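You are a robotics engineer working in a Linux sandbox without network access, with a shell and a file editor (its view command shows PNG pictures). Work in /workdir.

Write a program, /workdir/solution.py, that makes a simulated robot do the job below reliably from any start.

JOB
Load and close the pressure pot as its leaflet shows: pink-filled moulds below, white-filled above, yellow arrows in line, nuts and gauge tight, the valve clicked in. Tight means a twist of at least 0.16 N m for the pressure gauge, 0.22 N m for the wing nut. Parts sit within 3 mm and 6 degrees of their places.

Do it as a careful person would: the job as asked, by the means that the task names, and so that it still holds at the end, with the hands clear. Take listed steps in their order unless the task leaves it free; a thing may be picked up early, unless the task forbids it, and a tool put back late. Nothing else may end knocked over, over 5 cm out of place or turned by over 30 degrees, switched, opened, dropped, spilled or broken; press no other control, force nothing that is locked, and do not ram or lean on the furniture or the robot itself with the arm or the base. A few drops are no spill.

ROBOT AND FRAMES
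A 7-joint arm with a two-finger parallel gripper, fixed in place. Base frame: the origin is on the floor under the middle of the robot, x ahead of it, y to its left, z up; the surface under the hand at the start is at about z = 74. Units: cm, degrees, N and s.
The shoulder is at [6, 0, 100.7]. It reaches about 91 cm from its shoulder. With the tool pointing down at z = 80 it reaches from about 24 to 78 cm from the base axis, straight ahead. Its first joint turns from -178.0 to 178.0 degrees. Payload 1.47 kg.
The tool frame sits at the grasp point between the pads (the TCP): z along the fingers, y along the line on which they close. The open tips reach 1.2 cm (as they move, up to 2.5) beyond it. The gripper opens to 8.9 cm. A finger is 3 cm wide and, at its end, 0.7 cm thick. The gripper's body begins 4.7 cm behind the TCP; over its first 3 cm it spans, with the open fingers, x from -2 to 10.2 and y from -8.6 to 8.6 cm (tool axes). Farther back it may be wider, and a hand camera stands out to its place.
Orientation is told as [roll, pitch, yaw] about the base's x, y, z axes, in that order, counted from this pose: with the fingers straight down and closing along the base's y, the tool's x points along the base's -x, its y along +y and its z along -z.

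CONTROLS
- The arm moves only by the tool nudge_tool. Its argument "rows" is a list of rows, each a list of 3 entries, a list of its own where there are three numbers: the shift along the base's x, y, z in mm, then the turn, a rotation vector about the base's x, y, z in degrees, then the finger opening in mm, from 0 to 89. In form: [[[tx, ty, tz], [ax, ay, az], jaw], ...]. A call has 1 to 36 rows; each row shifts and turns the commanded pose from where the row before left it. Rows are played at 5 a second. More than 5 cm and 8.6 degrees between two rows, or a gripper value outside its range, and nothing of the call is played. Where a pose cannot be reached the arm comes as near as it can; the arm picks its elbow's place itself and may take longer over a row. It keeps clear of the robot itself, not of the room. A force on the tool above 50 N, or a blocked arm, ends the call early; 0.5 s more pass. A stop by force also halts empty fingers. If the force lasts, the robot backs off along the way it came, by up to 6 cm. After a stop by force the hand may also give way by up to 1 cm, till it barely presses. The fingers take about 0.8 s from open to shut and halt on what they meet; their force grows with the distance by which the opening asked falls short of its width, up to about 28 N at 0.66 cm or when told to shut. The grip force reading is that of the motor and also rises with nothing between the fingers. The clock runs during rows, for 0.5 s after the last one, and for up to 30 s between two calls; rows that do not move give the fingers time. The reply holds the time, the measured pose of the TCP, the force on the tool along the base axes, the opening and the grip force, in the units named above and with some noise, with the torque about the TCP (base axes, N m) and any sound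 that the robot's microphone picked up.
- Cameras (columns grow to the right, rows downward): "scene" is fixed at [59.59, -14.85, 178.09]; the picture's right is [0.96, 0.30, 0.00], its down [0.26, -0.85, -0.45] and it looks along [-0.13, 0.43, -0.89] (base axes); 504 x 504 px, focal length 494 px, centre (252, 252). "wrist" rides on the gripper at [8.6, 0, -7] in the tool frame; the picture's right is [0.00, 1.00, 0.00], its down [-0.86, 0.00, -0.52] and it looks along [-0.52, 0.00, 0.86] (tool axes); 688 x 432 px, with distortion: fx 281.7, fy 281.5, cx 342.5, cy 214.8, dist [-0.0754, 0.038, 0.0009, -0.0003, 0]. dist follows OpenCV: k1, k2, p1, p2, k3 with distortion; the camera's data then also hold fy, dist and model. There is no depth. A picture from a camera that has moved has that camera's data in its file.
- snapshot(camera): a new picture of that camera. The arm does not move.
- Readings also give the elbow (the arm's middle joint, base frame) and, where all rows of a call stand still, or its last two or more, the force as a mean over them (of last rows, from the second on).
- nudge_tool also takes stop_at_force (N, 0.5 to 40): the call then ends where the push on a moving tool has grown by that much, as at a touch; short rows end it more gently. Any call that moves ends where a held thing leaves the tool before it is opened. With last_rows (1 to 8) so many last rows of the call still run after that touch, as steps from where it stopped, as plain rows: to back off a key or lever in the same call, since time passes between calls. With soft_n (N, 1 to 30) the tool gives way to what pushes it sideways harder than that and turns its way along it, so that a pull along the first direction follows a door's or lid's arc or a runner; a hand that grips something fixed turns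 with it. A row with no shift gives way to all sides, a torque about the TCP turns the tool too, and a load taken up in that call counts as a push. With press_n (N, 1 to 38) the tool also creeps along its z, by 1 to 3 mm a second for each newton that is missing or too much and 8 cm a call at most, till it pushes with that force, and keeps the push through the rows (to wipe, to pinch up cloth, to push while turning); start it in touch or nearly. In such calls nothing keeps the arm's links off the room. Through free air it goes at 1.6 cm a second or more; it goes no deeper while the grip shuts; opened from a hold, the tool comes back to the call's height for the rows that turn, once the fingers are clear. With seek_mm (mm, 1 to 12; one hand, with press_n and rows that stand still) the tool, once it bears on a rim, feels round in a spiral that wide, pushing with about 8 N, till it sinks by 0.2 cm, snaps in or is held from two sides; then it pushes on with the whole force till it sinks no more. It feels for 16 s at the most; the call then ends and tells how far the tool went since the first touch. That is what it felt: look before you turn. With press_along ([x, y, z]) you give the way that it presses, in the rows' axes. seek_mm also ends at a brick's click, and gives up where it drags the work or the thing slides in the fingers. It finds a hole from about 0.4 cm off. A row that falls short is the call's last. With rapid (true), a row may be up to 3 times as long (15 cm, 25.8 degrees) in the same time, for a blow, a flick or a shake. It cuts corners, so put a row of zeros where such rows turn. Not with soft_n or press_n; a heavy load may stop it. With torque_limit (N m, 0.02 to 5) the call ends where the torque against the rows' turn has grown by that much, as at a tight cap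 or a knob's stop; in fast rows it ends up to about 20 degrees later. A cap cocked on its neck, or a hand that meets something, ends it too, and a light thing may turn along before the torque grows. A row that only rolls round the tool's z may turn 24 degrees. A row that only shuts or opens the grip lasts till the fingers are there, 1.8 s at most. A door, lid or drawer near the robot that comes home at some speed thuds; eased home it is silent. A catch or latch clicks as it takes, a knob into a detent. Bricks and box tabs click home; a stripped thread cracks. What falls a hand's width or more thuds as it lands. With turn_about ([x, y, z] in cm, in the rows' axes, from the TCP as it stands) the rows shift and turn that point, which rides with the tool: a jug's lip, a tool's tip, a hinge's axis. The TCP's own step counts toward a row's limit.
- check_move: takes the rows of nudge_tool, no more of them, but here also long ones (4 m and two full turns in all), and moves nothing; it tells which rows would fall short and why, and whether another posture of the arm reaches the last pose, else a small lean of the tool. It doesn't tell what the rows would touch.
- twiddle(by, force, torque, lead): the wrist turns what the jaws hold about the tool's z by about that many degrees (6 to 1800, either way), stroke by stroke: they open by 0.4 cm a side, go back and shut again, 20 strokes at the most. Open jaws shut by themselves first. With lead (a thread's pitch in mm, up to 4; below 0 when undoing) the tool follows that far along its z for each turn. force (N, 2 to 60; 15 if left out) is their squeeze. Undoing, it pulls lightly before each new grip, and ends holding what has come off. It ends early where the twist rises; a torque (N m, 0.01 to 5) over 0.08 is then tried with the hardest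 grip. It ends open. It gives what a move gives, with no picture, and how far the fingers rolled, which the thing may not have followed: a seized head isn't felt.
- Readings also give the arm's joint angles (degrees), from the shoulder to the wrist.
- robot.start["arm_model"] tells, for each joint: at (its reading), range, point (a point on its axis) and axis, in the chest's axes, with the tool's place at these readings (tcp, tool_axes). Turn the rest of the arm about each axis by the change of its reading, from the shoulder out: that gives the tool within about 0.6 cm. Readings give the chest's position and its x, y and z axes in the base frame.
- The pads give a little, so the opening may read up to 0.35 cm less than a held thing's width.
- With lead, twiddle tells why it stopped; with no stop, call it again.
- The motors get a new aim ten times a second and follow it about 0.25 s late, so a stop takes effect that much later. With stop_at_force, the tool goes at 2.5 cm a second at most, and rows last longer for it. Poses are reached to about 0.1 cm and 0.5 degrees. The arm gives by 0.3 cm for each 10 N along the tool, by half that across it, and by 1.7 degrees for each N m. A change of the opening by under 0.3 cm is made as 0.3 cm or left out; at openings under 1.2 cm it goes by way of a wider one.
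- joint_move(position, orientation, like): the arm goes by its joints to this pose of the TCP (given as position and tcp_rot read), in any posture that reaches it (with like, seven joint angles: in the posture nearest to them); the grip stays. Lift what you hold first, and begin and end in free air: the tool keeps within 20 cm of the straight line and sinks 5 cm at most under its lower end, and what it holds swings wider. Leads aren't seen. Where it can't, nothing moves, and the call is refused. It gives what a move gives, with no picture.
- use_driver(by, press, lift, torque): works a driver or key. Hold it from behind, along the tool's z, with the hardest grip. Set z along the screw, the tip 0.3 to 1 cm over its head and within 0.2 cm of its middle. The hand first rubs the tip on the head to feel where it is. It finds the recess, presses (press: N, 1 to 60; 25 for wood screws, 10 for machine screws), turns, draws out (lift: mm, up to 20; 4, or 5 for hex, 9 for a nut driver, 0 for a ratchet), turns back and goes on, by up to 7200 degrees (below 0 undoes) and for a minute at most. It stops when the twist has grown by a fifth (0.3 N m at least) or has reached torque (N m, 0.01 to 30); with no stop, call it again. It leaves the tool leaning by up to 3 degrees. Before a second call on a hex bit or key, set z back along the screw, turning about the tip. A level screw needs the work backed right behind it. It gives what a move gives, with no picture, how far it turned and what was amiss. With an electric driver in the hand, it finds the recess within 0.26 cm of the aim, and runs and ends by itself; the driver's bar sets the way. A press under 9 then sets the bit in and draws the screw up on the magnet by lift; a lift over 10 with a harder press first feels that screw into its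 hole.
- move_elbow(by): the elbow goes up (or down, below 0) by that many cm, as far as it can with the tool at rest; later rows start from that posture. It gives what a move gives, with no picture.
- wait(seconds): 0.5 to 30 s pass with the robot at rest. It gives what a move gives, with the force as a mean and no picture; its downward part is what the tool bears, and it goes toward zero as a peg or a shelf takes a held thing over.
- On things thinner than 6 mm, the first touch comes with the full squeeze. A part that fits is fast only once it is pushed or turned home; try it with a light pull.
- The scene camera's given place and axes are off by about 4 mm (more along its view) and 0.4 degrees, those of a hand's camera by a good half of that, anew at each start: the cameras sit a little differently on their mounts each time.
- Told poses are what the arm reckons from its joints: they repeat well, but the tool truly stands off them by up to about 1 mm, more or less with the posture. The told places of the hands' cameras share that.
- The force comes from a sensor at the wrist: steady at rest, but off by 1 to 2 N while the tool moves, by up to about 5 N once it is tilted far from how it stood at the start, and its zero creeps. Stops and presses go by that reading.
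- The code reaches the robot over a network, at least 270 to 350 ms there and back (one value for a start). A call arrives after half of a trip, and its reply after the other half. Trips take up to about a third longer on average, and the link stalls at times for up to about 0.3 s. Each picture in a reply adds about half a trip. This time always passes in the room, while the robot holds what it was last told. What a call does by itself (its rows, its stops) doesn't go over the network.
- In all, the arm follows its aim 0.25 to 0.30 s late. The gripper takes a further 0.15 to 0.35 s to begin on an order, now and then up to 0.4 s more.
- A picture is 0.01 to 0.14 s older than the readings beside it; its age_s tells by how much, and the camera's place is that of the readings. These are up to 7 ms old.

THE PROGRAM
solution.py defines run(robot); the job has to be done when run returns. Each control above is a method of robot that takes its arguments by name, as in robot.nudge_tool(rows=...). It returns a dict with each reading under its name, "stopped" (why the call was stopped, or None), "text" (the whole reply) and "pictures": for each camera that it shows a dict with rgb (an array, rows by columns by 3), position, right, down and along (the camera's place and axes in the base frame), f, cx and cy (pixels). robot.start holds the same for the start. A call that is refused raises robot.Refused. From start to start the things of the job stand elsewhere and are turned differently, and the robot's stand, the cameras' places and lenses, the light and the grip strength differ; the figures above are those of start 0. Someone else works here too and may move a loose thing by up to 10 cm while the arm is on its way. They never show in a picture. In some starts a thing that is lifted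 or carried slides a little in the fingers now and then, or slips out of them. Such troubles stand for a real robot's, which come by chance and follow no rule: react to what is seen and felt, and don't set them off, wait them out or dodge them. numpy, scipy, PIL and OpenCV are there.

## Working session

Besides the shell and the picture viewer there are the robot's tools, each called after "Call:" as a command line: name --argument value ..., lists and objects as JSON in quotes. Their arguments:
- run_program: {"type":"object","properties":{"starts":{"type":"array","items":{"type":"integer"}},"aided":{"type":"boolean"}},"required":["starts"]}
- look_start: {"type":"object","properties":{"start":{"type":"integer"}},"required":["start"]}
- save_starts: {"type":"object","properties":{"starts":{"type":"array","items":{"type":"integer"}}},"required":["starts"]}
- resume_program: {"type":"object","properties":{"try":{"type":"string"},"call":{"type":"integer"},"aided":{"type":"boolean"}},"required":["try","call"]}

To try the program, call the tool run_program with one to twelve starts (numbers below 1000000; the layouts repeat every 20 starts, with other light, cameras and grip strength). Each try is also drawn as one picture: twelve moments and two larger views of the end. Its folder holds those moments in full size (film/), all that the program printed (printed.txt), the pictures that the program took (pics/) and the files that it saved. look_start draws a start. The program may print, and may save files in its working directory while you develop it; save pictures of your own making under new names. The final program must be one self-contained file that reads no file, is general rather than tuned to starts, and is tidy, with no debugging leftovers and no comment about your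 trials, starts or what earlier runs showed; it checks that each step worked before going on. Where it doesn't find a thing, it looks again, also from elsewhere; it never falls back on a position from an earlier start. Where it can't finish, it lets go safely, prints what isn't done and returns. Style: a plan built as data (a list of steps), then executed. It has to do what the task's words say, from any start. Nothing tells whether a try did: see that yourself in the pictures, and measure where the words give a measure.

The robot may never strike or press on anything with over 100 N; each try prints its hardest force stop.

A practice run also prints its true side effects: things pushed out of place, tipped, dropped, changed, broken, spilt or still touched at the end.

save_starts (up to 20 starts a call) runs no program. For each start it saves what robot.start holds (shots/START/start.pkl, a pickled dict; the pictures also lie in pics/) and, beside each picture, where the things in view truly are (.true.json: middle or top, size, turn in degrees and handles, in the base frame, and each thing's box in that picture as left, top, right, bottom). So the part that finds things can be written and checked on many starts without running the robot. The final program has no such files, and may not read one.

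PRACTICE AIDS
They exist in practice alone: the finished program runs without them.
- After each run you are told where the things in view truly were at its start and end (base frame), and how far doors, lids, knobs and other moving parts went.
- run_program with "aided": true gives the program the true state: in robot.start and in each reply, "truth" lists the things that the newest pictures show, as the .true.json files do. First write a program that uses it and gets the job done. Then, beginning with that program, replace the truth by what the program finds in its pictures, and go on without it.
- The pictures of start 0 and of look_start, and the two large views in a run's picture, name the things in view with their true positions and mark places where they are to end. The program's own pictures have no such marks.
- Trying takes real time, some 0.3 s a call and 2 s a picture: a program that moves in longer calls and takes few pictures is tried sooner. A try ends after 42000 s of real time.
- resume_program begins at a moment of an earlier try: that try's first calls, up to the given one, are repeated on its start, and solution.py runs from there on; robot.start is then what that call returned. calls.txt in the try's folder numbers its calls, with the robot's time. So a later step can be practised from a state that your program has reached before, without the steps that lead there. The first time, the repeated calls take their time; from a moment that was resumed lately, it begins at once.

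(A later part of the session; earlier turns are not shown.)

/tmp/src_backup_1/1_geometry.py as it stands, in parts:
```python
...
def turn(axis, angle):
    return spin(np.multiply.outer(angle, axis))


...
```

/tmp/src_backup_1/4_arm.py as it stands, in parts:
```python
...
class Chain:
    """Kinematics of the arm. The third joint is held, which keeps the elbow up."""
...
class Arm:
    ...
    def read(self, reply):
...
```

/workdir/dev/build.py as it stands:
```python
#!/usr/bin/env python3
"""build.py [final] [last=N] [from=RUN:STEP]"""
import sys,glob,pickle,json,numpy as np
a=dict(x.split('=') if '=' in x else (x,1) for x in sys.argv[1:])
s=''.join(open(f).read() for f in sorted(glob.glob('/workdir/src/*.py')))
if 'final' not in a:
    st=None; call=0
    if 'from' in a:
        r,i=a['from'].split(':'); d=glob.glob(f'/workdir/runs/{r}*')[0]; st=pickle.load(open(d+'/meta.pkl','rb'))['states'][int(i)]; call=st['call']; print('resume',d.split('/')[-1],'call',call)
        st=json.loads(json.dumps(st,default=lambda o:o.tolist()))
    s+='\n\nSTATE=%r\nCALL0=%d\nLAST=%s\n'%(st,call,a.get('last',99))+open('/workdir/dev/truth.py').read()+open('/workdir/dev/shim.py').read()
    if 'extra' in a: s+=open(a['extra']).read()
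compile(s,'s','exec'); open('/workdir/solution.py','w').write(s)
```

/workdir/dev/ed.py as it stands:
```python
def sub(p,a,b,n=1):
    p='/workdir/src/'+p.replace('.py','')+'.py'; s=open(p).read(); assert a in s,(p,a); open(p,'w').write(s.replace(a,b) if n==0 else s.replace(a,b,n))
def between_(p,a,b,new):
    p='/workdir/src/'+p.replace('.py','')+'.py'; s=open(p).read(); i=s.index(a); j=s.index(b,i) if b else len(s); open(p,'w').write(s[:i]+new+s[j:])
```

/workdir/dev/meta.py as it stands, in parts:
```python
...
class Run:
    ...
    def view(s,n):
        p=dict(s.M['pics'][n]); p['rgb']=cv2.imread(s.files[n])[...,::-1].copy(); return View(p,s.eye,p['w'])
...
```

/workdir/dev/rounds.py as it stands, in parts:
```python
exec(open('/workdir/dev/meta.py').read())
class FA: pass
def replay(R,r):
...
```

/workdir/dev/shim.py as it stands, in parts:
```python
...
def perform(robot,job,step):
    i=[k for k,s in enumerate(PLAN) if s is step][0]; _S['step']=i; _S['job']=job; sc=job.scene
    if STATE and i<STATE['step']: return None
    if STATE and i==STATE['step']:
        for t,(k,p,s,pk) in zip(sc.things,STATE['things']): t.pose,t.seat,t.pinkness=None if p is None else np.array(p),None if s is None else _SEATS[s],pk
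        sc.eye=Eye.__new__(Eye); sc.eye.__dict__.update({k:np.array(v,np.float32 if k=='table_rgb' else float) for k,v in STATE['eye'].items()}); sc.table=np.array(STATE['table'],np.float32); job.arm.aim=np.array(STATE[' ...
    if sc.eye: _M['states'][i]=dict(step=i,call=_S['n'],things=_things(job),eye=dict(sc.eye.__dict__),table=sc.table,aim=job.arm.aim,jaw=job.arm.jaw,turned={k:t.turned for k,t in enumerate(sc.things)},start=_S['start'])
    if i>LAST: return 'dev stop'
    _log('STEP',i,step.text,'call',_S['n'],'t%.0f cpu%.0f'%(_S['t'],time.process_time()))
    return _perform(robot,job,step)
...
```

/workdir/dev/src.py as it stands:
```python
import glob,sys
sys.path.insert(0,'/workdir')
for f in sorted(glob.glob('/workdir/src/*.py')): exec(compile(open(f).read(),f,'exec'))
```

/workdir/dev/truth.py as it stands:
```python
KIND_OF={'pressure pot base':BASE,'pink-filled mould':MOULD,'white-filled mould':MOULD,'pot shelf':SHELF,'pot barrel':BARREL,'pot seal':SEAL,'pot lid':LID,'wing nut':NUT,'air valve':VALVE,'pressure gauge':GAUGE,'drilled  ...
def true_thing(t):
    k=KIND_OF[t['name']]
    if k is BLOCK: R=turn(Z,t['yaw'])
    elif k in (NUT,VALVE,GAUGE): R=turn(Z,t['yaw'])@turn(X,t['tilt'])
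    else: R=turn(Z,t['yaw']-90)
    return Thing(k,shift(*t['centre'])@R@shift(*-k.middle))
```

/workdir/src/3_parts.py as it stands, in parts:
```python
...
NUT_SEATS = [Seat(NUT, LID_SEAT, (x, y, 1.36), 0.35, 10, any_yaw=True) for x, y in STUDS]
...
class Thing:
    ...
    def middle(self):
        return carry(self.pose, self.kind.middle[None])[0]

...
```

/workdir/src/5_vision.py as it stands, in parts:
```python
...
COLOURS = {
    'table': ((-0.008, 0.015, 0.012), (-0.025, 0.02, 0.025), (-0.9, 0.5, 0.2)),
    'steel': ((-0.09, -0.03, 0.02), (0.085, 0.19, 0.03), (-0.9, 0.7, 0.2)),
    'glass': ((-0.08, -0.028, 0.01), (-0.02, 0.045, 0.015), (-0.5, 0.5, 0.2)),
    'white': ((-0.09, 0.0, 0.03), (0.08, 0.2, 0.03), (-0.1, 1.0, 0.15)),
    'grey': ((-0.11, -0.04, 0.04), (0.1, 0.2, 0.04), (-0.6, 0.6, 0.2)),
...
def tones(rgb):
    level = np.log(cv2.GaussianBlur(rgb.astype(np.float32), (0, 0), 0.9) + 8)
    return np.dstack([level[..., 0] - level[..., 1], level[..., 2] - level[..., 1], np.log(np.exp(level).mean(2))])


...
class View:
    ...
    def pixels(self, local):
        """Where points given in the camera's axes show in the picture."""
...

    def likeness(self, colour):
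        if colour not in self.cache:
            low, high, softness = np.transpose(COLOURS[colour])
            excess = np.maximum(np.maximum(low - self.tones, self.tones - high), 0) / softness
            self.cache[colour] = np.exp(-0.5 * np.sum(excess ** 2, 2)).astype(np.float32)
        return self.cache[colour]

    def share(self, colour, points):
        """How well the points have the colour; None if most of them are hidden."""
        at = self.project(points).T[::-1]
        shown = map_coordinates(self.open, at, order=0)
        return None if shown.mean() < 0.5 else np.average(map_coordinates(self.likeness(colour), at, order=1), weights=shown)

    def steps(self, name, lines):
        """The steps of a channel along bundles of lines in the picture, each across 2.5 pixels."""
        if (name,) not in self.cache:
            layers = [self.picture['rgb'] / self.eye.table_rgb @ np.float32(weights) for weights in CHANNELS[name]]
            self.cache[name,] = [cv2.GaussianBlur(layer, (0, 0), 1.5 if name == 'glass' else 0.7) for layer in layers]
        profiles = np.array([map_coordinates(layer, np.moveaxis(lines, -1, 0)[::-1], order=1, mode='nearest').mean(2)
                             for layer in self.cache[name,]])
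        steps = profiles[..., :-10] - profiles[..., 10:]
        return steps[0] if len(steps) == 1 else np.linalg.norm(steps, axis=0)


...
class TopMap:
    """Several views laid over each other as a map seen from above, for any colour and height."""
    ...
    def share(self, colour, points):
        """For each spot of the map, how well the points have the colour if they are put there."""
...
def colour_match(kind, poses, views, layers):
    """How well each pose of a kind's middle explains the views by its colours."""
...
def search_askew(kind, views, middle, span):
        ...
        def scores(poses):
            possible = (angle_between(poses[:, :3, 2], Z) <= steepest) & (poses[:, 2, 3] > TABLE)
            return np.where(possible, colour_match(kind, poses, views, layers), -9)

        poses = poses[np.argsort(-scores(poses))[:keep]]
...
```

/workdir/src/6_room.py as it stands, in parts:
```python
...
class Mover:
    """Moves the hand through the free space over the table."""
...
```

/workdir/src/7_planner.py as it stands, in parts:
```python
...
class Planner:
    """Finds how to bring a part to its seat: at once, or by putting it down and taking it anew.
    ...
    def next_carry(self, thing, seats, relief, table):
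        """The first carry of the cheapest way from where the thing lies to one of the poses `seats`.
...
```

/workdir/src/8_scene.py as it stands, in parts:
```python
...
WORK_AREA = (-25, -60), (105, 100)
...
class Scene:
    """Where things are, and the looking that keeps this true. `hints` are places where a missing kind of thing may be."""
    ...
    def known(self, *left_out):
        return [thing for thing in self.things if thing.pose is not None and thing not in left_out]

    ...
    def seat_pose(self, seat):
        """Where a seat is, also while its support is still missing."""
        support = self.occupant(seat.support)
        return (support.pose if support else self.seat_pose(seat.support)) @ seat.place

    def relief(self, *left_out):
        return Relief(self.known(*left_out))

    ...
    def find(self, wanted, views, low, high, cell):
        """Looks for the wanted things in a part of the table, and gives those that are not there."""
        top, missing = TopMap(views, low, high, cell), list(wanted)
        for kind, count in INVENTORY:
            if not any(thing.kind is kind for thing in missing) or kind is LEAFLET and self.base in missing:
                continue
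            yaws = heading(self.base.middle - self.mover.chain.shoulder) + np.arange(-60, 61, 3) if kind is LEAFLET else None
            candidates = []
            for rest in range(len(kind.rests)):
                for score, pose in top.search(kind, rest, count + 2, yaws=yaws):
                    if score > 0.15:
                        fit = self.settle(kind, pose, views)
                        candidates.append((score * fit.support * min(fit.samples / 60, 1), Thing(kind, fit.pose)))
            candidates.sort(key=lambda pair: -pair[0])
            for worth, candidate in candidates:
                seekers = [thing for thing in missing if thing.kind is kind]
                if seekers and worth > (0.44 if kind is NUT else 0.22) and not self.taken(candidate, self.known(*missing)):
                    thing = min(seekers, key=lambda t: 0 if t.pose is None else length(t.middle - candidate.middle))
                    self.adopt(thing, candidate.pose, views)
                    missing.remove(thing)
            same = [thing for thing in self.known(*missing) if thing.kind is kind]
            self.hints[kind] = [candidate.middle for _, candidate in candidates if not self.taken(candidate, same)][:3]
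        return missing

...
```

```bash
cd /workdir && for d in runs/026*; do echo $d $(ls $d) ; tail -n 2 $d/log.txt 2>/dev/null | cut -c1-160; done
```

```text
runs/026_start112 log.txt pics printed.txt solution.py
STEP 1 measure the base call 12 t16 cpu440
 > locate base
runs/026_start134 log.txt pics printed.txt solution.py
STEP 1 measure the base call 12 t16 cpu448
 > locate base
runs/026_start156 log.txt pics printed.txt solution.py
STEP 1 measure the base call 12 t16 cpu450
 > locate base
runs/026_start177 log.txt pics printed.txt solution.py
   c9 13s joint  > (23.37 47.90 105.98) F(-0.2 0.0 -0.1) Tz-0.01 w8.88  
   c11 16s joint  > (1.61 50.75 105.97) F(-0.2 -0.2 0.2) Tz-0.03 w8.88  
runs/026_start198 log.txt pics printed.txt solution.py
   c9 13s joint  > (23.37 47.87 106.03) F(0.3 1.3 0.7) Tz-0.02 w8.88  
   c11 16s joint  > (1.69 50.82 106.00) F(0.1 0.8 0.9) Tz0.01 w8.88  
runs/026_start219 log.txt pics printed.txt solution.py
STEP 1 measure the base call 12 t16 cpu441
 > locate base
runs/026_start28 log.txt pics printed.txt solution.py
STEP 1 measure the base call 12 t16 cpu439
 > locate base
runs/026_start49 log.txt pics printed.txt solution.py
STEP 1 measure the base call 12 t17 cpu511
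 > locate base
runs/026_start70 log.txt pics printed.txt solution.py
   c9 15s joint  > (23.59 47.82 105.99) F(-0.3 0.1 0.0) Tz-0.04 w8.88  
   c11 17s joint  > (1.57 50.71 105.99) F(-0.1 0.3 0.2) Tz-0.02 w8.88  
runs/026_start91 log.txt pics printed.txt solution.py
STEP 1 measure the base call 12 t15 cpu516
 > locate base
```

```bash
cd /workdir && free -m; dmesg 2>/dev/null | tail -5; grep -h "^STEP 1 " runs/022*/log.txt runs/025*/log.txt; ls -la --time-style=full-iso runs/026_start28 runs/026_start28/pics runs/026_start177 | cut -c24-; cat runs/026_start28/printed.txt; cat > /tmp/t4.py <<'EOF'
import resource
rss=lambda:resource.getrusage(resource.RUSAGE_SELF).ru_maxrss//1024
print('import',rss())
exec(open('/workdir/dev/meta.py').read())
R=Run('025_start16'); print('meta',rss())
class FA: pass
a=FA(); a.chain=Chain(list(R.M['states'].values())[0]['start']); sc=Scene(a,Mover(a))
t=time.process_time(); V=[R.view(n) for n in sorted(R.M['pics'])[:6]]; print('views',rss())
m=sc.find(sc.things,V,*WORK_AREA,0.4); print('find',rss(),time.process_time()-t,len(m))
t=time.process_time(); r=sc.relief(); print('relief',rss(),time.process_time()-t)
EOF
dev/v < /tmp/t4.py
```

```text
               total        used        free      shared  buff/cache   available
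Mem:            3984         282        3791          13          68        3702
Swap:              0           0           0
STEP 1 measure the base call 12 t15 cpu22
STEP 1 measure the base call 12 t16 cpu20
STEP 1 measure the base call 12 t16 cpu21
STEP 1 measure the base call 12 t16 cpu21
STEP 1 measure the base call 12 t17 cpu21
STEP 1 measure the base call 12 t15 cpu22
STEP 1 measure the base call 12 t17 cpu21
STEP 1 measure the base call 12 t14 cpu22
STEP 1 measure the base call 24 t56 cpu28
STEP 1 measure the base call 12 t16 cpu21
STEP 1 measure the base call 12 t16 cpu18
STEP 1 measure the base call 13 t19 cpu17
STEP 1 measure the base call 13 t19 cpu17
STEP 1 measure the base call 12 t16 cpu18
STEP 1 measure the base call 12 t15 cpu18
STEP 1 measure the base call 12 t16 cpu18


nt   4096 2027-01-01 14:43:06.217819464 +0000 .
nt   4096 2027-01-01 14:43:22.697818760 +0000 ..
nt   4096 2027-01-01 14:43:16.844598444 +0000 .link
nt    485 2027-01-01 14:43:16.100858290 +0000 log.txt
nt   4096 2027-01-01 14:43:16.842494079 +0000 pics
nt      0 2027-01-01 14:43:05.685819487 +0000 printed.txt
nt 109526 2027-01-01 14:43:05.377423941 +0000 solution.py



nt   4096 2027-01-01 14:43:14.493819111 +0000 .
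nt   4096 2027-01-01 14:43:22.697818760 +0000 ..
nt   4096 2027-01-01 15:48:19.818160348 +0000 .link
nt    573 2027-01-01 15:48:19.573652281 +0000 log.txt
nt   4096 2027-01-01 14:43:24.796588605 +0000 pics
nt      0 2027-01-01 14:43:14.136231230 +0000 printed.txt
nt 109526 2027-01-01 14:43:13.857630889 +0000 solution.py



t   4096 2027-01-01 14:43:24.796588605 +0000 .
t   4096 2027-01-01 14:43:14.493819111 +0000 ..
t    196 1970-01-01 00:00:00.000000000 +0000 000_scene.json
t 362908 1970-01-01 00:00:00.000000000 +0000 000_scene.png
t    269 1970-01-01 00:00:00.000000000 +0000 000_wrist.json
t 473116 1970-01-01 00:00:00.000000000 +0000 000_wrist.png
t    274 1970-01-01 00:00:00.000000000 +0000 002_wrist.json
t 437340 1970-01-01 00:00:00.000000000 +0000 002_wrist.png
t    270 1970-01-01 00:00:00.000000000 +0000 005_wrist.json
t 454277 1970-01-01 00:00:00.000000000 +0000 005_wrist.png
t    273 1970-01-01 00:00:00.000000000 +0000 007_wrist.json
t 451290 1970-01-01 00:00:00.000000000 +0000 007_wrist.png
t    276 1970-01-01 00:00:00.000000000 +0000 009_wrist.json
t 433149 1970-01-01 00:00:00.000000000 +0000 009_wrist.png
t    276 1970-01-01 00:00:00.000000000 +0000 012_wrist.json
t 456246 1970-01-01 00:00:00.000000000 +0000 012_wrist.png
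t    272 1970-01-01 00:00:00.000000000 +0000 014_wrist.json
t 445112 1970-01-01 00:00:00.000000000 +0000 014_wrist.png
import 98
meta 107
views 145
find 458 23.2046246 0
relief 458 0.06331734200000128
```

```bash
cd /workdir && cat > /tmp/t5.py <<'EOF'
import resource,tracemalloc
rss=lambda:resource.getrusage(resource.RUSAGE_SELF).ru_maxrss//1024
exec(open('/workdir/dev/meta.py').read())
R=Run('025_start16')
class FA: pass
a=FA(); a.chain=Chain(list(R.M['states'].values())[0]['start']); sc=Scene(a,Mover(a))
import src; keep=[]; o=src.TopMap.__init__
def init(s,*a): o(s,*a); keep.append(s)
src.TopMap.__init__=init
t=time.process_time(); V=[R.view(n) for n in sorted(R.M['pics'])[:6]]
m=sc.find(sc.things,V,*WORK_AREA,0.4); print('find',rss(),time.process_time()-t,len(m))
top=keep[0]; mb=lambda L:sum(np.asarray(x).nbytes for x in L)>>20
print('pixels',len(top.pixels),mb(top.pixels.values()),'layers',len(top.layers),mb(top.layers.values()),'views',[ (v.tones.dtype,mb([v.tones,v.open]),len(v.cache),mb(v.cache.values())) for v in V[:1]], V[0].open.dtype)
print([(t.kind.name[:3],t.middle.round(2).tolist()) for t in sc.known()])
EOF
dev/v < /tmp/t5.py
```

```text
find 459 22.995858972 0
pixels 16 95 layers 54 26 views [(dtype('float32'), 4, 18, 21)] float32
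[('bas', [43.58, 49.88, 79.4]), ('lea', [53.43, 68.33, 87.25]), ('lid', [46.7, 16.59, 75.4]), ('she', [11.08, 49.21, 76.85]), ('sea', [2.44, 73.63, 74.54]), ('bar', [26.99, 62.97, 77.75]), ('mou', [24.03, 42.09, 74.78]), ('mou', [28.65, 27.15, 74.78]), ('mou', [34.5, 32.95, 74.78]), ('mou', [18.93, 35.94, 74.78]), ('gau', [62.56, 37.82, 75.85]), ('val', [60.74, 2.82, 75.1]), ('win', [61.34, 22.27, 74.8]), ('win', [55.66, 40.2, 74.8]), ('win', [68.51, 27.89, 74.8]), ('win', [66.23, 33.33, 74.8]), ('dri', [54.08, 32.84, 74.9])]
```

```bash
cd /workdir && python3 - <<'EOF'
exec(open('dev/ed.py').read())
between_('5_vision','    def likeness(self, colour):','    def share(self, colour, points):','''    def remember(self, key, layer):
        """Keeps a layer made from the picture, with the last few others."""
        self.cache[key] = layer
        if len(self.cache) > 7:
            del self.cache[next(iter(self.cache))]

    def likeness(self, colour):
        if colour not in self.cache:
            low, high, softness = np.float32(COLOURS[colour]).T
            excess = np.maximum(np.maximum(low - self.tones, self.tones - high), 0) / softness
            self.remember(colour, np.exp(-0.5 * np.einsum('ijk,ijk->ij', excess, excess)).astype(np.float32))
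        return self.cache[colour]

''')
sub('5_vision',"self.cache[name,] = [cv2.GaussianBlur(layer, (0, 0), 1.5 if name == 'glass' else 0.7) for layer in layers]","self.remember((name,), [cv2.GaussianBlur(layer, (0, 0), 1.5 if name == 'glass' else 0.7) for layer in layers])")
sub('8_scene','''        top, missing = TopMap(views, low, high, cell), list(wanted)
''','''        missing = list(wanted)
''')
sub('8_scene','''            candidates = []
''','''            top, candidates = TopMap(views, low, high, cell), []
''')
EOF
cat > /tmp/t5.py <<'EOF'
import resource
rss=lambda:resource.getrusage(resource.RUSAGE_SELF).ru_maxrss//1024
exec(open('/workdir/dev/meta.py').read())
R=Run('025_start16')
class FA: pass
a=FA(); a.chain=Chain(list(R.M['states'].values())[0]['start']); sc=Scene(a,Mover(a))
t=time.process_time(); V=[R.view(n) for n in sorted(R.M['pics'])[:6]]
m=sc.find(sc.things,V,*WORK_AREA,0.4); print('find',rss(),time.process_time()-t,len(m))
print([(t.kind.name[:3],t.middle.round(2).tolist()) for t in sc.known()])
EOF
dev/v < /tmp/t5.py; (cat dev/rounds.py; cat <<'EOF'
import resource
rss=lambda:resource.getrusage(resource.RUSAGE_SELF).ru_maxrss//1024
R=Run('025_start16')
for k in (3,6,8,11):
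    t=time.process_time(); sc,th,ok,L=replay(R,R.M['rounds'][k]); del L; print(th.kind.name,ok,rss(),time.process_time()-t)
pl=Planner(sc.mover); c=pl.next_carry(th,sc.seat_pose(NUT_SEATS[2])@turn(Z,np.arange(0,360,15.)),sc.relief(th),sc.table); print(rss())
EOF
) | dev/v
```

```text
find 258 23.565450505 0
[('bas', [43.58, 49.88, 79.4]), ('lea', [53.43, 68.33, 87.25]), ('lid', [46.7, 16.59, 75.4]), ('she', [11.08, 49.21, 76.85]), ('sea', [2.44, 73.63, 74.54]), ('bar', [26.99, 62.97, 77.75]), ('mou', [24.03, 42.09, 74.78]), ('mou', [28.65, 27.15, 74.78]), ('mou', [34.5, 32.95, 74.78]), ('mou', [18.93, 35.94, 74.78]), ('gau', [62.56, 37.82, 75.85]), ('val', [60.74, 2.82, 75.1]), ('win', [61.34, 22.27, 74.8]), ('win', [55.66, 40.2, 74.8]), ('win', [68.51, 27.89, 74.8]), ('win', [66.23, 33.33, 74.8]), ('dri', [54.08, 32.84, 74.9])]
barrel True 381 3.873913728
lid True 455 7.422094076
wing nut True 485 11.610995787999999
wing nut True 529 11.232821344000001
529
```

```bash
cd /workdir && python3 - <<'EOF'
exec(open('dev/ed.py').read())
sub('5_vision','''            return np.where(possible, colour_match(kind, poses, views, layers), -9)
''','''            matches = [colour_match(kind, batch, views, layers) for batch in np.array_split(poses, len(poses) // 2000 + 1)]
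            return np.where(possible, np.concatenate(matches), -9)
''')
EOF
(cat dev/rounds.py; cat <<'EOF'
import resource
rss=lambda:resource.getrusage(resource.RUSAGE_SELF).ru_maxrss//1024
R=Run('025_start16')
for k in (11,3):
    t=time.process_time(); sc,th,ok,L=replay(R,R.M['rounds'][k]); del L; print(th.kind.name,ok,rss(),time.process_time()-t)
EOF
) | dev/v; sed -i "s/'t%.0f cpu%.0f'%(_S\['t'\],time.process_time()))/'t%.0f cpu%.0f mb%d'%(_S['t'],time.process_time(),__import__('resource').getrusage(0).ru_maxrss>>10))/" dev/shim.py; rm -rf runs/026_*/pics runs/014_*/pics; python3 dev/build.py
```

```text
wing nut True 176 12.431265977999999
barrel True 207 4.587479376000001
```

Call:
run_program --starts '[48,69,90,111,132,154,176,197]' --aided true

```text
start 48: the program ran to its end; ended at 2493 s after 1262 calls; force stops 0; side effects: none; picture: runs/027_start48/film.png
truly, at the start (base frame, cm): pressure pot base middle [48.5, 47.0, 79.4], turned -128.0 degrees; pot shelf middle [19.5, 43.2, 76.9], turned 154.0 degrees; pink-filled mould middle [26.8, 28.9, 74.8], turned -44.0 degrees; pink-filled mould middle [46.0, 26.4, 74.8], turned 131.0 degrees; white-filled mould middle [37.0, 17.5, 74.8], turned 116.0 degrees; white-filled mould middle [38.0, 36.3, 74.8], turned -31.0 degrees; pot barrel middle [34.5, 63.6, 77.7], turned 134.0 degrees; pot seal middle [11.4, 70.9, 74.5], turned -106.0 degrees; pot lid middle [56.8, 9.1, 75.4], turned -35.0 degrees; pressure gauge middle [63.1, 34.8, 75.8], turned -27.0 degrees; air valve middle [75.7, 33.4, 75.1], turned -156.0 degrees; wing nut middle [70.0, 0.6, 74.8], turned -151.0 degrees; wing nut middle [70.7, 14.0, 74.8], turned 20.0 degrees; wing nut middle [79.1, 10.1, 74.8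], turned -96.0 degrees; wing nut middle [68.4, -6.3, 74.8], turned 128.0 degrees
truly, at the end (base frame, cm): pressure pot base middle [48.5, 47.0, 79.4], turned -129.0 degrees; pot barrel middle [49.0, 46.5, 78.9], turned 126.0 degrees; pot seal middle [49.0, 46.5, 82.5], turned -129.0 degrees; pot lid middle [49.0, 46.6, 84.5], turned -129.0 degrees; pressure gauge middle [51.9, 50.2, 86.1], turned -15.0 degrees; air valve middle [46.1, 43.0, 85.9], turned 139.0 degrees; wing nut middle [48.6, 36.9, 84.8], turned -140.0 degrees; wing nut middle [39.5, 44.1, 84.8], turned -126.0 degrees; wing nut middle [58.3, 49.1, 84.8], turned 17.0 degrees; wing nut middle [49.3, 56.3, 84.8], turned -152.0 degrees; pressure pot leaflet middle [62.1, 65.7, 87.3], turned -49.0 degrees; drilled block middle [61.2, 25.8, 74.9], turned -45.0 degrees
The pressure pot is loaded and closed. ['11:the fingers did not get hold of the wing nut', '11:the fingers did not get hold of the wing nut', '11:the fingers did not get hold of the wing nut']

start 69: the program ran to its end; ended at 2551 s after 1262 calls; force stops 0; side effects: none; picture: runs/027_start69/film.png
truly, at the start (base frame, cm): pressure pot base middle [46.3, 39.2, 79.4], turned -45.0 degrees; pot shelf middle [21.1, 44.1, 76.9], turned -45.0 degrees; pink-filled mould middle [27.8, 28.2, 74.8], turned 145.0 degrees; pink-filled mould middle [40.7, 25.2, 74.8], turned -49.0 degrees; white-filled mould middle [33.2, 19.8, 74.8], turned 47.0 degrees; white-filled mould middle [33.6, 32.4, 74.8], turned -42.0 degrees; pot barrel middle [34.7, 55.2, 77.7], turned 50.0 degrees; pot seal middle [5.8, 65.4, 74.5], turned -26.0 degrees; pot lid middle [50.5, 11.1, 75.4], turned -45.0 degrees; pressure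 gauge middle [66.0, 32.0, 75.8], turned 135.0 degrees; air valve middle [49.9, 52.3, 75.1], turned 171.0 degrees; wing nut middle [68.7, 16.3, 74.8], turned -24.0 degrees; wing nut middle [78.5, 12.9, 74.8], turned -77.0 degrees; wing nut middle [62.7, -3.7, 74.8], turned 61.0 degrees; wing nut middle [84.7, 30.3, 74.8], turned -8.0 degrees
truly, at the end (base frame, cm): pressure pot base middle [46.3, 39.2, 79.4], turned -45.0 degrees; pot shelf middle [46.7, 39.7, 78.7], turned -45.0 degrees; pink-filled mould middle [44.3, 37.4, 76.6], turned 135.0 degrees; white-filled mould middle [44.4, 37.3, 79.6], turned 135.0 degrees; pot barrel middle [46.7, 39.7, 78.9], turned -11.0 degrees; pot seal middle [46.7, 39.6, 82.5], turned -160.0 degrees; pot lid middle [46.8, 39.6, 84.5], turned -45.0 degrees; pressure gauge middle [43.5, 42.9, 86.1], turned -154.0 degrees; air valve middle [50.0, 36.3, 85.9], turned 113.0 degrees; wing nut middle [48.1, 30.0, 84.8], turned -99.0 degrees; wing nut middle [56.3, 38.2, 84.8], turned -129.0 degrees; wing nut middle [37.1, 41.0, 84.8], turned -74.0 degrees; wing nut middle [45.3, 49.2, 84.8], turned -131.0 degrees; pressure pot leaflet middle [68.8, 53.3, 87.3], turned -44.0 degrees; drilled block middle [61.2, 25.8, 74.9], turned -45.0 degrees
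The pressure pot is loaded and closed. ['13:the held thing left the tool; the commanded pose is now the ', '13:the wing nut slipped out', '13:the wing nut slipped out', '15:the held thing left the tool; the commanded pose is now the ', '15:the wing nut slipped out']

start 90: the program ran to its end; ended at 2971 s after 1400 calls; force stops 0; side effects: none; picture: runs/027_start90/film.png
truly, at the start (base frame, cm): pressure pot base middle [42.5, 45.5, 79.4], turned -45.0 degrees; pot shelf middle [16.1, 44.1, 76.9], turned -56.0 degrees; pink-filled mould middle [23.8, 32.2, 74.8], turned -33.0 degrees; pink-filled mould middle [36.7, 30.6, 74.8], turned -64.0 degrees; white-filled mould middle [35.3, 20.7, 74.8], turned -46.0 degrees; white-filled mould middle [28.7, 37.2, 74.8], turned -40.0 degrees; pot barrel middle [29.7, 58.7, 77.7], turned 45.0 degrees; pot seal middle [2.8, 63.7, 74.5], turned -106.0 degrees; pot lid middle [52.4, 13.9, 75.4], turned 148.0 degrees; pressure gauge middle [65.5, 20.8, 75.8], turned 159.0 degrees; air valve middle [53.4, 37.6, 75.1], turned -62.0 degrees; wing nut middle [74.1, 4.8, 74.8], turned 118.0 degrees; wing nut middle [68.3, 33.7, 74.8], turned 39.0 degrees; wing nut middle [77.4, 13.2, 74.8], turned 43.0 degrees; wing nut middle [59.8, 41.2, 74.8], turned -76.0 degrees
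truly, at the end (base frame, cm): pressure pot base middle [42.4, 45.5, 79.4], turned -45.0 degrees; pot shelf middle [42.9, 45.9, 78.7], turned 135.0 degrees; pink-filled mould middle [40.5, 43.5, 76.6], turned 135.0 degrees; pot barrel middle [42.9, 45.9, 78.9], turned 118.0 degrees; pot seal middle [42.9, 45.9, 82.5], turned -80.0 degrees; pot lid middle [43.0, 45.9, 84.5], turned -45.0 degrees; pressure gauge middle [39.7, 49.2, 86.1], turned 164.0 degrees; air valve middle [46.2, 42.6, 85.9], turned -42.0 degrees; wing nut middle [33.3, 47.3, 84.8], turned -128.0 degrees; wing nut middle [41.5, 55.5, 84.8], turned -29.0 degrees; wing nut middle [52.5, 44.4, 84.8], turned 50.0 degrees; wing nut middle [44.2, 36.3, 84.8], turned 174.0 degrees; pressure pot leaflet middle [61.6, 62.8, 87.3], turned -51.0 degrees; drilled block middle [57.6, 29.3, 74.9], turned -45.0 degrees
The pressure pot is loaded and closed. ['3:the mould does not go into its place', '3:the mould slipped out', '13:stopped in row 4: the held thing left the tool; the commande', '13:the wing nut slipped out', '13:the fingers did not get hold of the wing nut']

start 111: the program ran to its end; ended at 2167 s after 1111 calls; force stops 0; side effects: none; picture: runs/027_start111/film.png
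truly, at the start (base frame, cm): pressure pot base middle [44.6, 44.1, 79.4], turned 22.0 degrees; pot shelf middle [14.4, 46.5, 76.9], turned -54.0 degrees; pink-filled mould middle [22.5, 30.2, 74.8], turned 140.0 degrees; pink-filled mould middle [36.5, 27.4, 74.8], turned -47.0 degrees; white-filled mould middle [33.0, 21.0, 74.8], turned -39.0 degrees; white-filled mould middle [27.8, 34.8, 74.8], turned -40.0 degrees; pot barrel middle [30.9, 60.9, 77.7], turned 45.0 degrees; pot seal middle [16.7, 78.5, 74.5], turned -159.0 degrees; pot lid middle [50.4, 14.8, 75.4], turned -43.0 degrees; pressure gauge middle [82.3, 31.3, 75.8], turned 38.0 degrees; air valve middle [60.6, 37.3, 75.1], turned 17.0 degrees; wing nut middle [62.1, -3.9, 74.8], turned 72.0 degrees; wing nut middle [71.8, 8.1, 74.8], turned -139.0 degrees; wing nut middle [70.5, 32.3, 74.8], turned -2.0 degrees; wing nut middle [66.4, 15.6, 74.8], turned 30.0 degrees
truly, at the end (base frame, cm): pressure pot base middle [44.6, 44.1, 79.4], turned 22.0 degrees; pot shelf middle [44.4, 44.6, 78.7], turned -158.0 degrees; pink-filled mould middle [45.5, 41.7, 76.6], turned 22.0 degrees; white-filled mould middle [45.5, 41.5, 79.6], turned -159.0 degrees; pot barrel middle [44.4, 44.7, 78.9], turned -8.0 degrees; pot seal middle [44.4, 44.8, 82.5], turned -108.0 degrees; pot lid middle [44.4, 44.8, 84.5], turned 22.0 degrees; pressure gauge middle [40.2, 43.0, 86.1], turned -158.0 degrees; air valve middle [48.7, 46.5, 85.9], turned -65.0 degrees; wing nut middle [39.3, 36.4, 84.8], turned -44.0 degrees; wing nut middle [49.5, 53.0, 84.8], turned 159.0 degrees; wing nut middle [53.8, 42.2, 84.8], turned 107.0 degrees; wing nut middle [35.0, 47.1, 84.8], turned -47.0 degrees; pressure pot leaflet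 middle [60.3, 61.7, 87.3], turned -44.0 degrees; drilled block middle [57.6, 29.3, 74.9], turned -45.0 degrees
The pressure pot is loaded and closed. []

start 132: the program ran to its end; ended at 3160 s after 1374 calls; force stops 0; side effects: none; picture: runs/027_start132/film.png
truly, at the start (base frame, cm): pressure pot base middle [40.0, 47.6, 79.4], turned -141.0 degrees; pot shelf middle [6.4, 47.5, 76.9], turned -42.0 degrees; pink-filled mould middle [15.1, 35.5, 74.8], turned -40.0 degrees; pink-filled mould middle [62.6, 30.2, 74.8], turned 169.0 degrees; white-filled mould middle [26.9, 22.3, 74.8], turned -120.0 degrees; white-filled mould middle [25.0, 39.5, 74.8], turned 45.0 degrees; pot barrel middle [24.1, 59.3, 77.7], turned 52.0 degrees; pot seal middle [6.5, 73.4, 74.5], turned 124.0 degrees; pot lid middle [45.3, 15.3, 75.4], turned -49.0 degrees; pressure gauge middle [52.2, 39.7, 75.8], turned 31.0 degrees; air valve middle [61.1, -4.5, 75.1], turned -125.0 degrees; wing nut middle [73.6, 21.1, 74.8], turned 177.0 degrees; wing nut middle [50.8, 2.1, 74.8], turned -116.0 degrees; wing nut middle [26.4, 31.3, 74.8], turned 121.0 degrees; wing nut middle [65.8, 20.3, 74.8], turned 142.0 degrees
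truly, at the end (base frame, cm): pressure pot base middle [40.0, 47.6, 79.4], turned -142.0 degrees; pot shelf middle [40.4, 47.0, 78.7], turned 38.0 degrees; pink-filled mould middle [38.4, 49.6, 76.6], turned 38.0 degrees; pot barrel middle [40.4, 47.0, 78.9], turned 57.0 degrees; pot seal middle [40.4, 46.9, 82.5], turned 7.0 degrees; pot lid middle [40.4, 47.1, 84.5], turned -142.0 degrees; pressure gauge middle [44.0, 50.0, 86.1], turned -45.0 degrees; air valve middle [36.8, 44.3, 85.9], turned 118.0 degrees; wing nut middle [42.9, 56.5, 84.8], turned 21.0 degrees; wing nut middle [37.9, 37.7, 84.8], turned 99.0 degrees; wing nut middle [30.7, 46.8, 84.8], turned 57.0 degrees; wing nut middle [50.1, 47.4, 84.8], turned 66.0 degrees; pressure pot leaflet middle [59.8, 60.5, 87.3], turned -45.0 degrees; drilled block middle [50.6, 29.3, 74.9], turned -45.0 degrees
The pressure pot is loaded and closed. ['2:the mould does not go into its place', '2:the mould does not go into its place']

start 154: the program ran to its end; ended at 2463 s after 1226 calls; force stops 0; side effects: none; picture: runs/027_start154/film.png
truly, at the start (base frame, cm): pressure pot base middle [50.6, 42.9, 79.4], turned -39.0 degrees; pot shelf middle [27.8, 48.7, 76.9], turned -34.0 degrees; pink-filled mould middle [31.0, 30.3, 74.8], turned -42.0 degrees; pink-filled mould middle [43.4, 30.1, 74.8], turned -52.0 degrees; white-filled mould middle [41.0, 20.4, 74.8], turned -26.0 degrees; white-filled mould middle [35.8, 37.2, 74.8], turned -40.0 degrees; pot barrel middle [38.0, 62.9, 77.7], turned 44.0 degrees; pot seal middle [9.7, 66.7, 74.5], turned -168.0 degrees; pot lid middle [59.8, 15.6, 75.4], turned 138.0 degrees; pressure gauge middle [84.4, 17.6, 75.8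], turned 47.0 degrees; air valve middle [76.7, 17.9, 75.1], turned -36.0 degrees; wing nut middle [67.2, -5.4, 74.8], turned -58.0 degrees; wing nut middle [49.1, 8.8, 74.8], turned 84.0 degrees; wing nut middle [78.2, 7.5, 74.8], turned 126.0 degrees; wing nut middle [69.2, 5.2, 74.8], turned 42.0 degrees; drilled block middle [64.7, 29.3, 74.9], turned -45.0 degrees
truly, at the end (base frame, cm): pressure pot base middle [50.6, 42.9, 79.4], turned -39.0 degrees; pot shelf middle [50.9, 43.4, 78.7], turned 141.0 degrees; pink-filled mould middle [48.9, 40.7, 76.6], turned 141.0 degrees; pot barrel middle [51.0, 43.3, 78.9], turned -55.0 degrees; pot seal middle [51.0, 43.2, 82.5], turned -179.0 degrees; pot lid middle [51.0, 43.5, 84.5], turned -39.0 degrees; pressure gauge middle [47.4, 46.3, 86.1], turned 163.0 degrees; air valve middle [54.6, 40.6, 85.9], turned -44.0 degrees; wing nut middle [41.2, 43.8, 84.8], turned -117.0 degrees; wing nut middle [53.4, 34.0, 84.8], turned 117.0 degrees; wing nut middle [60.7, 43.1, 84.8], turned 143.0 degrees; wing nut middle [48.5, 52.8, 84.8], turned 170.0 degrees; pressure pot leaflet middle [74.5, 56.9, 87.3], turned -51.0 degrees; drilled block middle [64.7, 29.3, 74.9], turned -45.0 degrees
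The pressure pot is loaded and closed. []

start 176: the program ran to its end; ended at 2278 s after 1144 calls; force stops 0; side effects: none; picture: runs/027_start176/film.png
truly, at the start (base frame, cm): pressure pot base middle [43.6, 49.9, 79.4], turned -51.0 degrees; pot shelf middle [11.1, 49.2, 76.9], turned -35.0 degrees; pink-filled mould middle [19.0, 36.0, 74.8], turned -26.0 degrees; pink-filled mould middle [34.6, 33.0, 74.8], turned -35.0 degrees; white-filled mould middle [28.7, 27.2, 74.8], turned 152.0 degrees; white-filled mould middle [24.1, 42.2, 74.8], turned -27.0 degrees; pot barrel middle [27.0, 63.0, 77.7], turned 33.0 degrees; pot seal middle [2.5, 73.7, 74.5], turned -46.0 degrees; pot lid middle [46.7, 16.6, 75.4], turned 120.0 degrees; pressure gauge middle [62.6, 37.8, 75.8], turned 157.0 degrees; air valve middle [60.8, 2.9, 75.1], turned -61.0 degrees; wing nut middle [61.3, 22.3, 74.8], turned -62.0 degrees; wing nut middle [66.3, 33.3, 74.8], turned 39.0 degrees; wing nut middle [68.5, 28.0, 74.8], turned -127.0 degrees; wing nut middle [55.7, 40.2, 74.8], turned 147.0 degrees
truly, at the end (base frame, cm): pressure pot base middle [43.6, 49.8, 79.4], turned -51.0 degrees; pot shelf middle [44.1, 50.3, 78.7], turned 129.0 degrees; pink-filled mould middle [41.6, 48.1, 76.6], turned -52.0 degrees; white-filled mould middle [41.4, 48.2, 79.6], turned 128.0 degrees; pot barrel middle [44.1, 50.2, 78.9], turned 84.0 degrees; pot seal middle [44.0, 50.3, 82.5], turned -112.0 degrees; pot lid middle [44.0, 50.1, 84.5], turned -51.0 degrees; pressure gauge middle [41.2, 53.7, 86.1], turned 6.0 degrees; air valve middle [46.9, 46.5, 86.1], turned 131.0 degrees; wing nut middle [34.6, 52.7, 84.8], turned 141.0 degrees; wing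 nut middle [43.7, 59.9, 84.8], turned 43.0 degrees; wing nut middle [53.4, 47.7, 84.8], turned 107.0 degrees; wing nut middle [44.4, 40.5, 84.8], turned -68.0 degrees; pressure pot leaflet middle [55.0, 70.1, 87.3], turned -41.0 degrees; drilled block middle [54.1, 32.9, 74.9], turned -45.0 degrees
The pressure pot is loaded and closed. ['13:the held thing left the tool; the commanded pose is now the ', '13:the wing nut slipped out']

start 197: the program ran to its end; ended at 2258 s after 1161 calls; force stops 0; side effects: none; picture: runs/027_start197/film.png
truly, at the start (base frame, cm): pressure pot base middle [56.0, 19.6, 79.4], turned 172.0 degrees; pot shelf middle [37.4, 44.6, 76.9], turned 21.0 degrees; pink-filled mould middle [32.2, 27.1, 74.8], turned 81.0 degrees; pink-filled mould middle [42.1, 12.9, 74.8], turned -90.0 degrees; white-filled mould middle [33.7, 15.1, 74.8], turned -30.0 degrees; white-filled mould middle [41.4, 24.8, 74.8], turned -98.0 degrees; pot barrel middle [59.0, 42.1, 77.7], turned 151.0 degrees; pot seal middle [52.4, 68.3, 74.5], turned 33.0 degrees; pot lid middle [41.0, -5.7, 75.4], turned 170.0 degrees; pressure gauge middle [67.0, -7.8, 75.8], turned 147.0 degrees; air valve middle [53.2, -28.7, 75.1], turned -79.0 degrees; wing nut middle [45.1, -26.6, 74.8], turned 17.0 degrees; wing nut middle [66.6, -16.2, 74.8], turned 54.0 degrees; wing nut middle [54.6, -13.6, 74.8], turned -77.0 degrees; wing nut middle [51.1, -22.2, 74.8], turned -81.0 degrees; drilled block middle [56.5, 0.0, 74.9], turned -90.0 degrees
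truly, at the end (base frame, cm): pressure pot base middle [56.0, 19.6, 79.4], turned 171.0 degrees; pot shelf middle [55.9, 19.1, 78.7], turned -9.0 degrees; pink-filled mould middle [56.4, 22.4, 76.6], turned -8.0 degrees; white-filled mould middle [56.4, 22.3, 79.6], turned -7.0 degrees; pot barrel middle [55.9, 18.9, 78.9], turned -66.0 degrees; pot seal middle [55.9, 18.9, 82.5], turned 37.0 degrees; pot lid middle [55.9, 19.0, 84.5], turned 171.0 degrees; pressure gauge middle [60.4, 18.4, 86.1], turned -156.0 degrees; air valve middle [51.3, 19.7, 85.9], turned 27.0 degrees; wing nut middle [64.5, 23.6, 84.8], turned 104.0 degrees; wing nut middle [62.7, 12.1, 84.8], turned -133.0 degrees; wing nut middle [49.1, 25.9, 84.8], turned -125.0 degrees; wing nut middle [47.3, 14.5, 84.8], turned -82.0 degrees; pressure pot leaflet middle [82.3, 25.9, 87.3], turned -86.0 degrees; drilled block middle [56.5, 0.0, 74.9], turned -90.0 degrees
The pressure pot is loaded and closed. []
```

```bash
cd /workdir && ls && ls dev && wc -l src/*.py && ls -d tries/* 2>/dev/null | tail -12; cat dev/lg
```

```text
dev
pics
runs
shots
solution.py
src
start0
tools.py
view
build.py
collect.py
data.py
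ed.py
findtest.py
g0.pkl
g1.pkl
geo2.py
geo_fit.py
leaf1.pkl
leaf11.pkl
leaf13.pkl
leaf17.pkl
leaf18.pkl
leaf2.pkl
leaf3.pkl
leaf4.pkl
leaf5.pkl
leaf7.pkl
leaf8.pkl
leaf9.pkl
lg
lg.sh
meta.py
moves.py
nutfit.py
nutobs.py
plan.py
rounds.py
shim.py
slides.py
slips.py
src.py
truth.py
v
x_catch.py
x_drop.py
x_kin.py
x_lib.py
x_tight.py
   116 src/1_geometry.py
   140 src/2_shapes.py
   186 src/3_parts.py
   140 src/4_arm.py
   398 src/5_vision.py
   147 src/6_room.py
    97 src/7_planner.py
   224 src/8_scene.py
   171 src/9_hand.py
   158 src/a_fasten.py
   192 src/b_job.py
  1969 total
#!/bin/bash
# lg RUN FROM TO [calls]: log of steps FROM..TO
f=$(ls -d /workdir/runs/$1* | head -1)/log.txt
awk -v a=$2 -v b=$3 '/^STEP/{s=$2} s>=a&&s<=b' $f | ( [ -n "$4" ] && cat || grep -v "^   c" ) | grep -v "^ > \(locate\|next_carry\|stroke\|fork\|clamp\|sight_nut\|inspect\|confirm\|lower\|let_go\|pick\|search_table\|relocation\|held_fast\|search_round\)" | sed -E "s/'stop_at_force': /sf/; s/'torque_limit': /tl/; s/stopped in row ([0-9]+): the force on the tool changed.*/STOPF\1/; s/stopped in row ([0-9]+): the torque.*/STOPT\1/; s/-0\.0+([ )])/0\1/g; s/([ (])0\.0+([ )])/\10\2/g; s/([ (])0\.0+([ )])/\10\2/g; s/wing nut/nut/; s/([ (-])0\./\1./g" | cut -c1-190
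```

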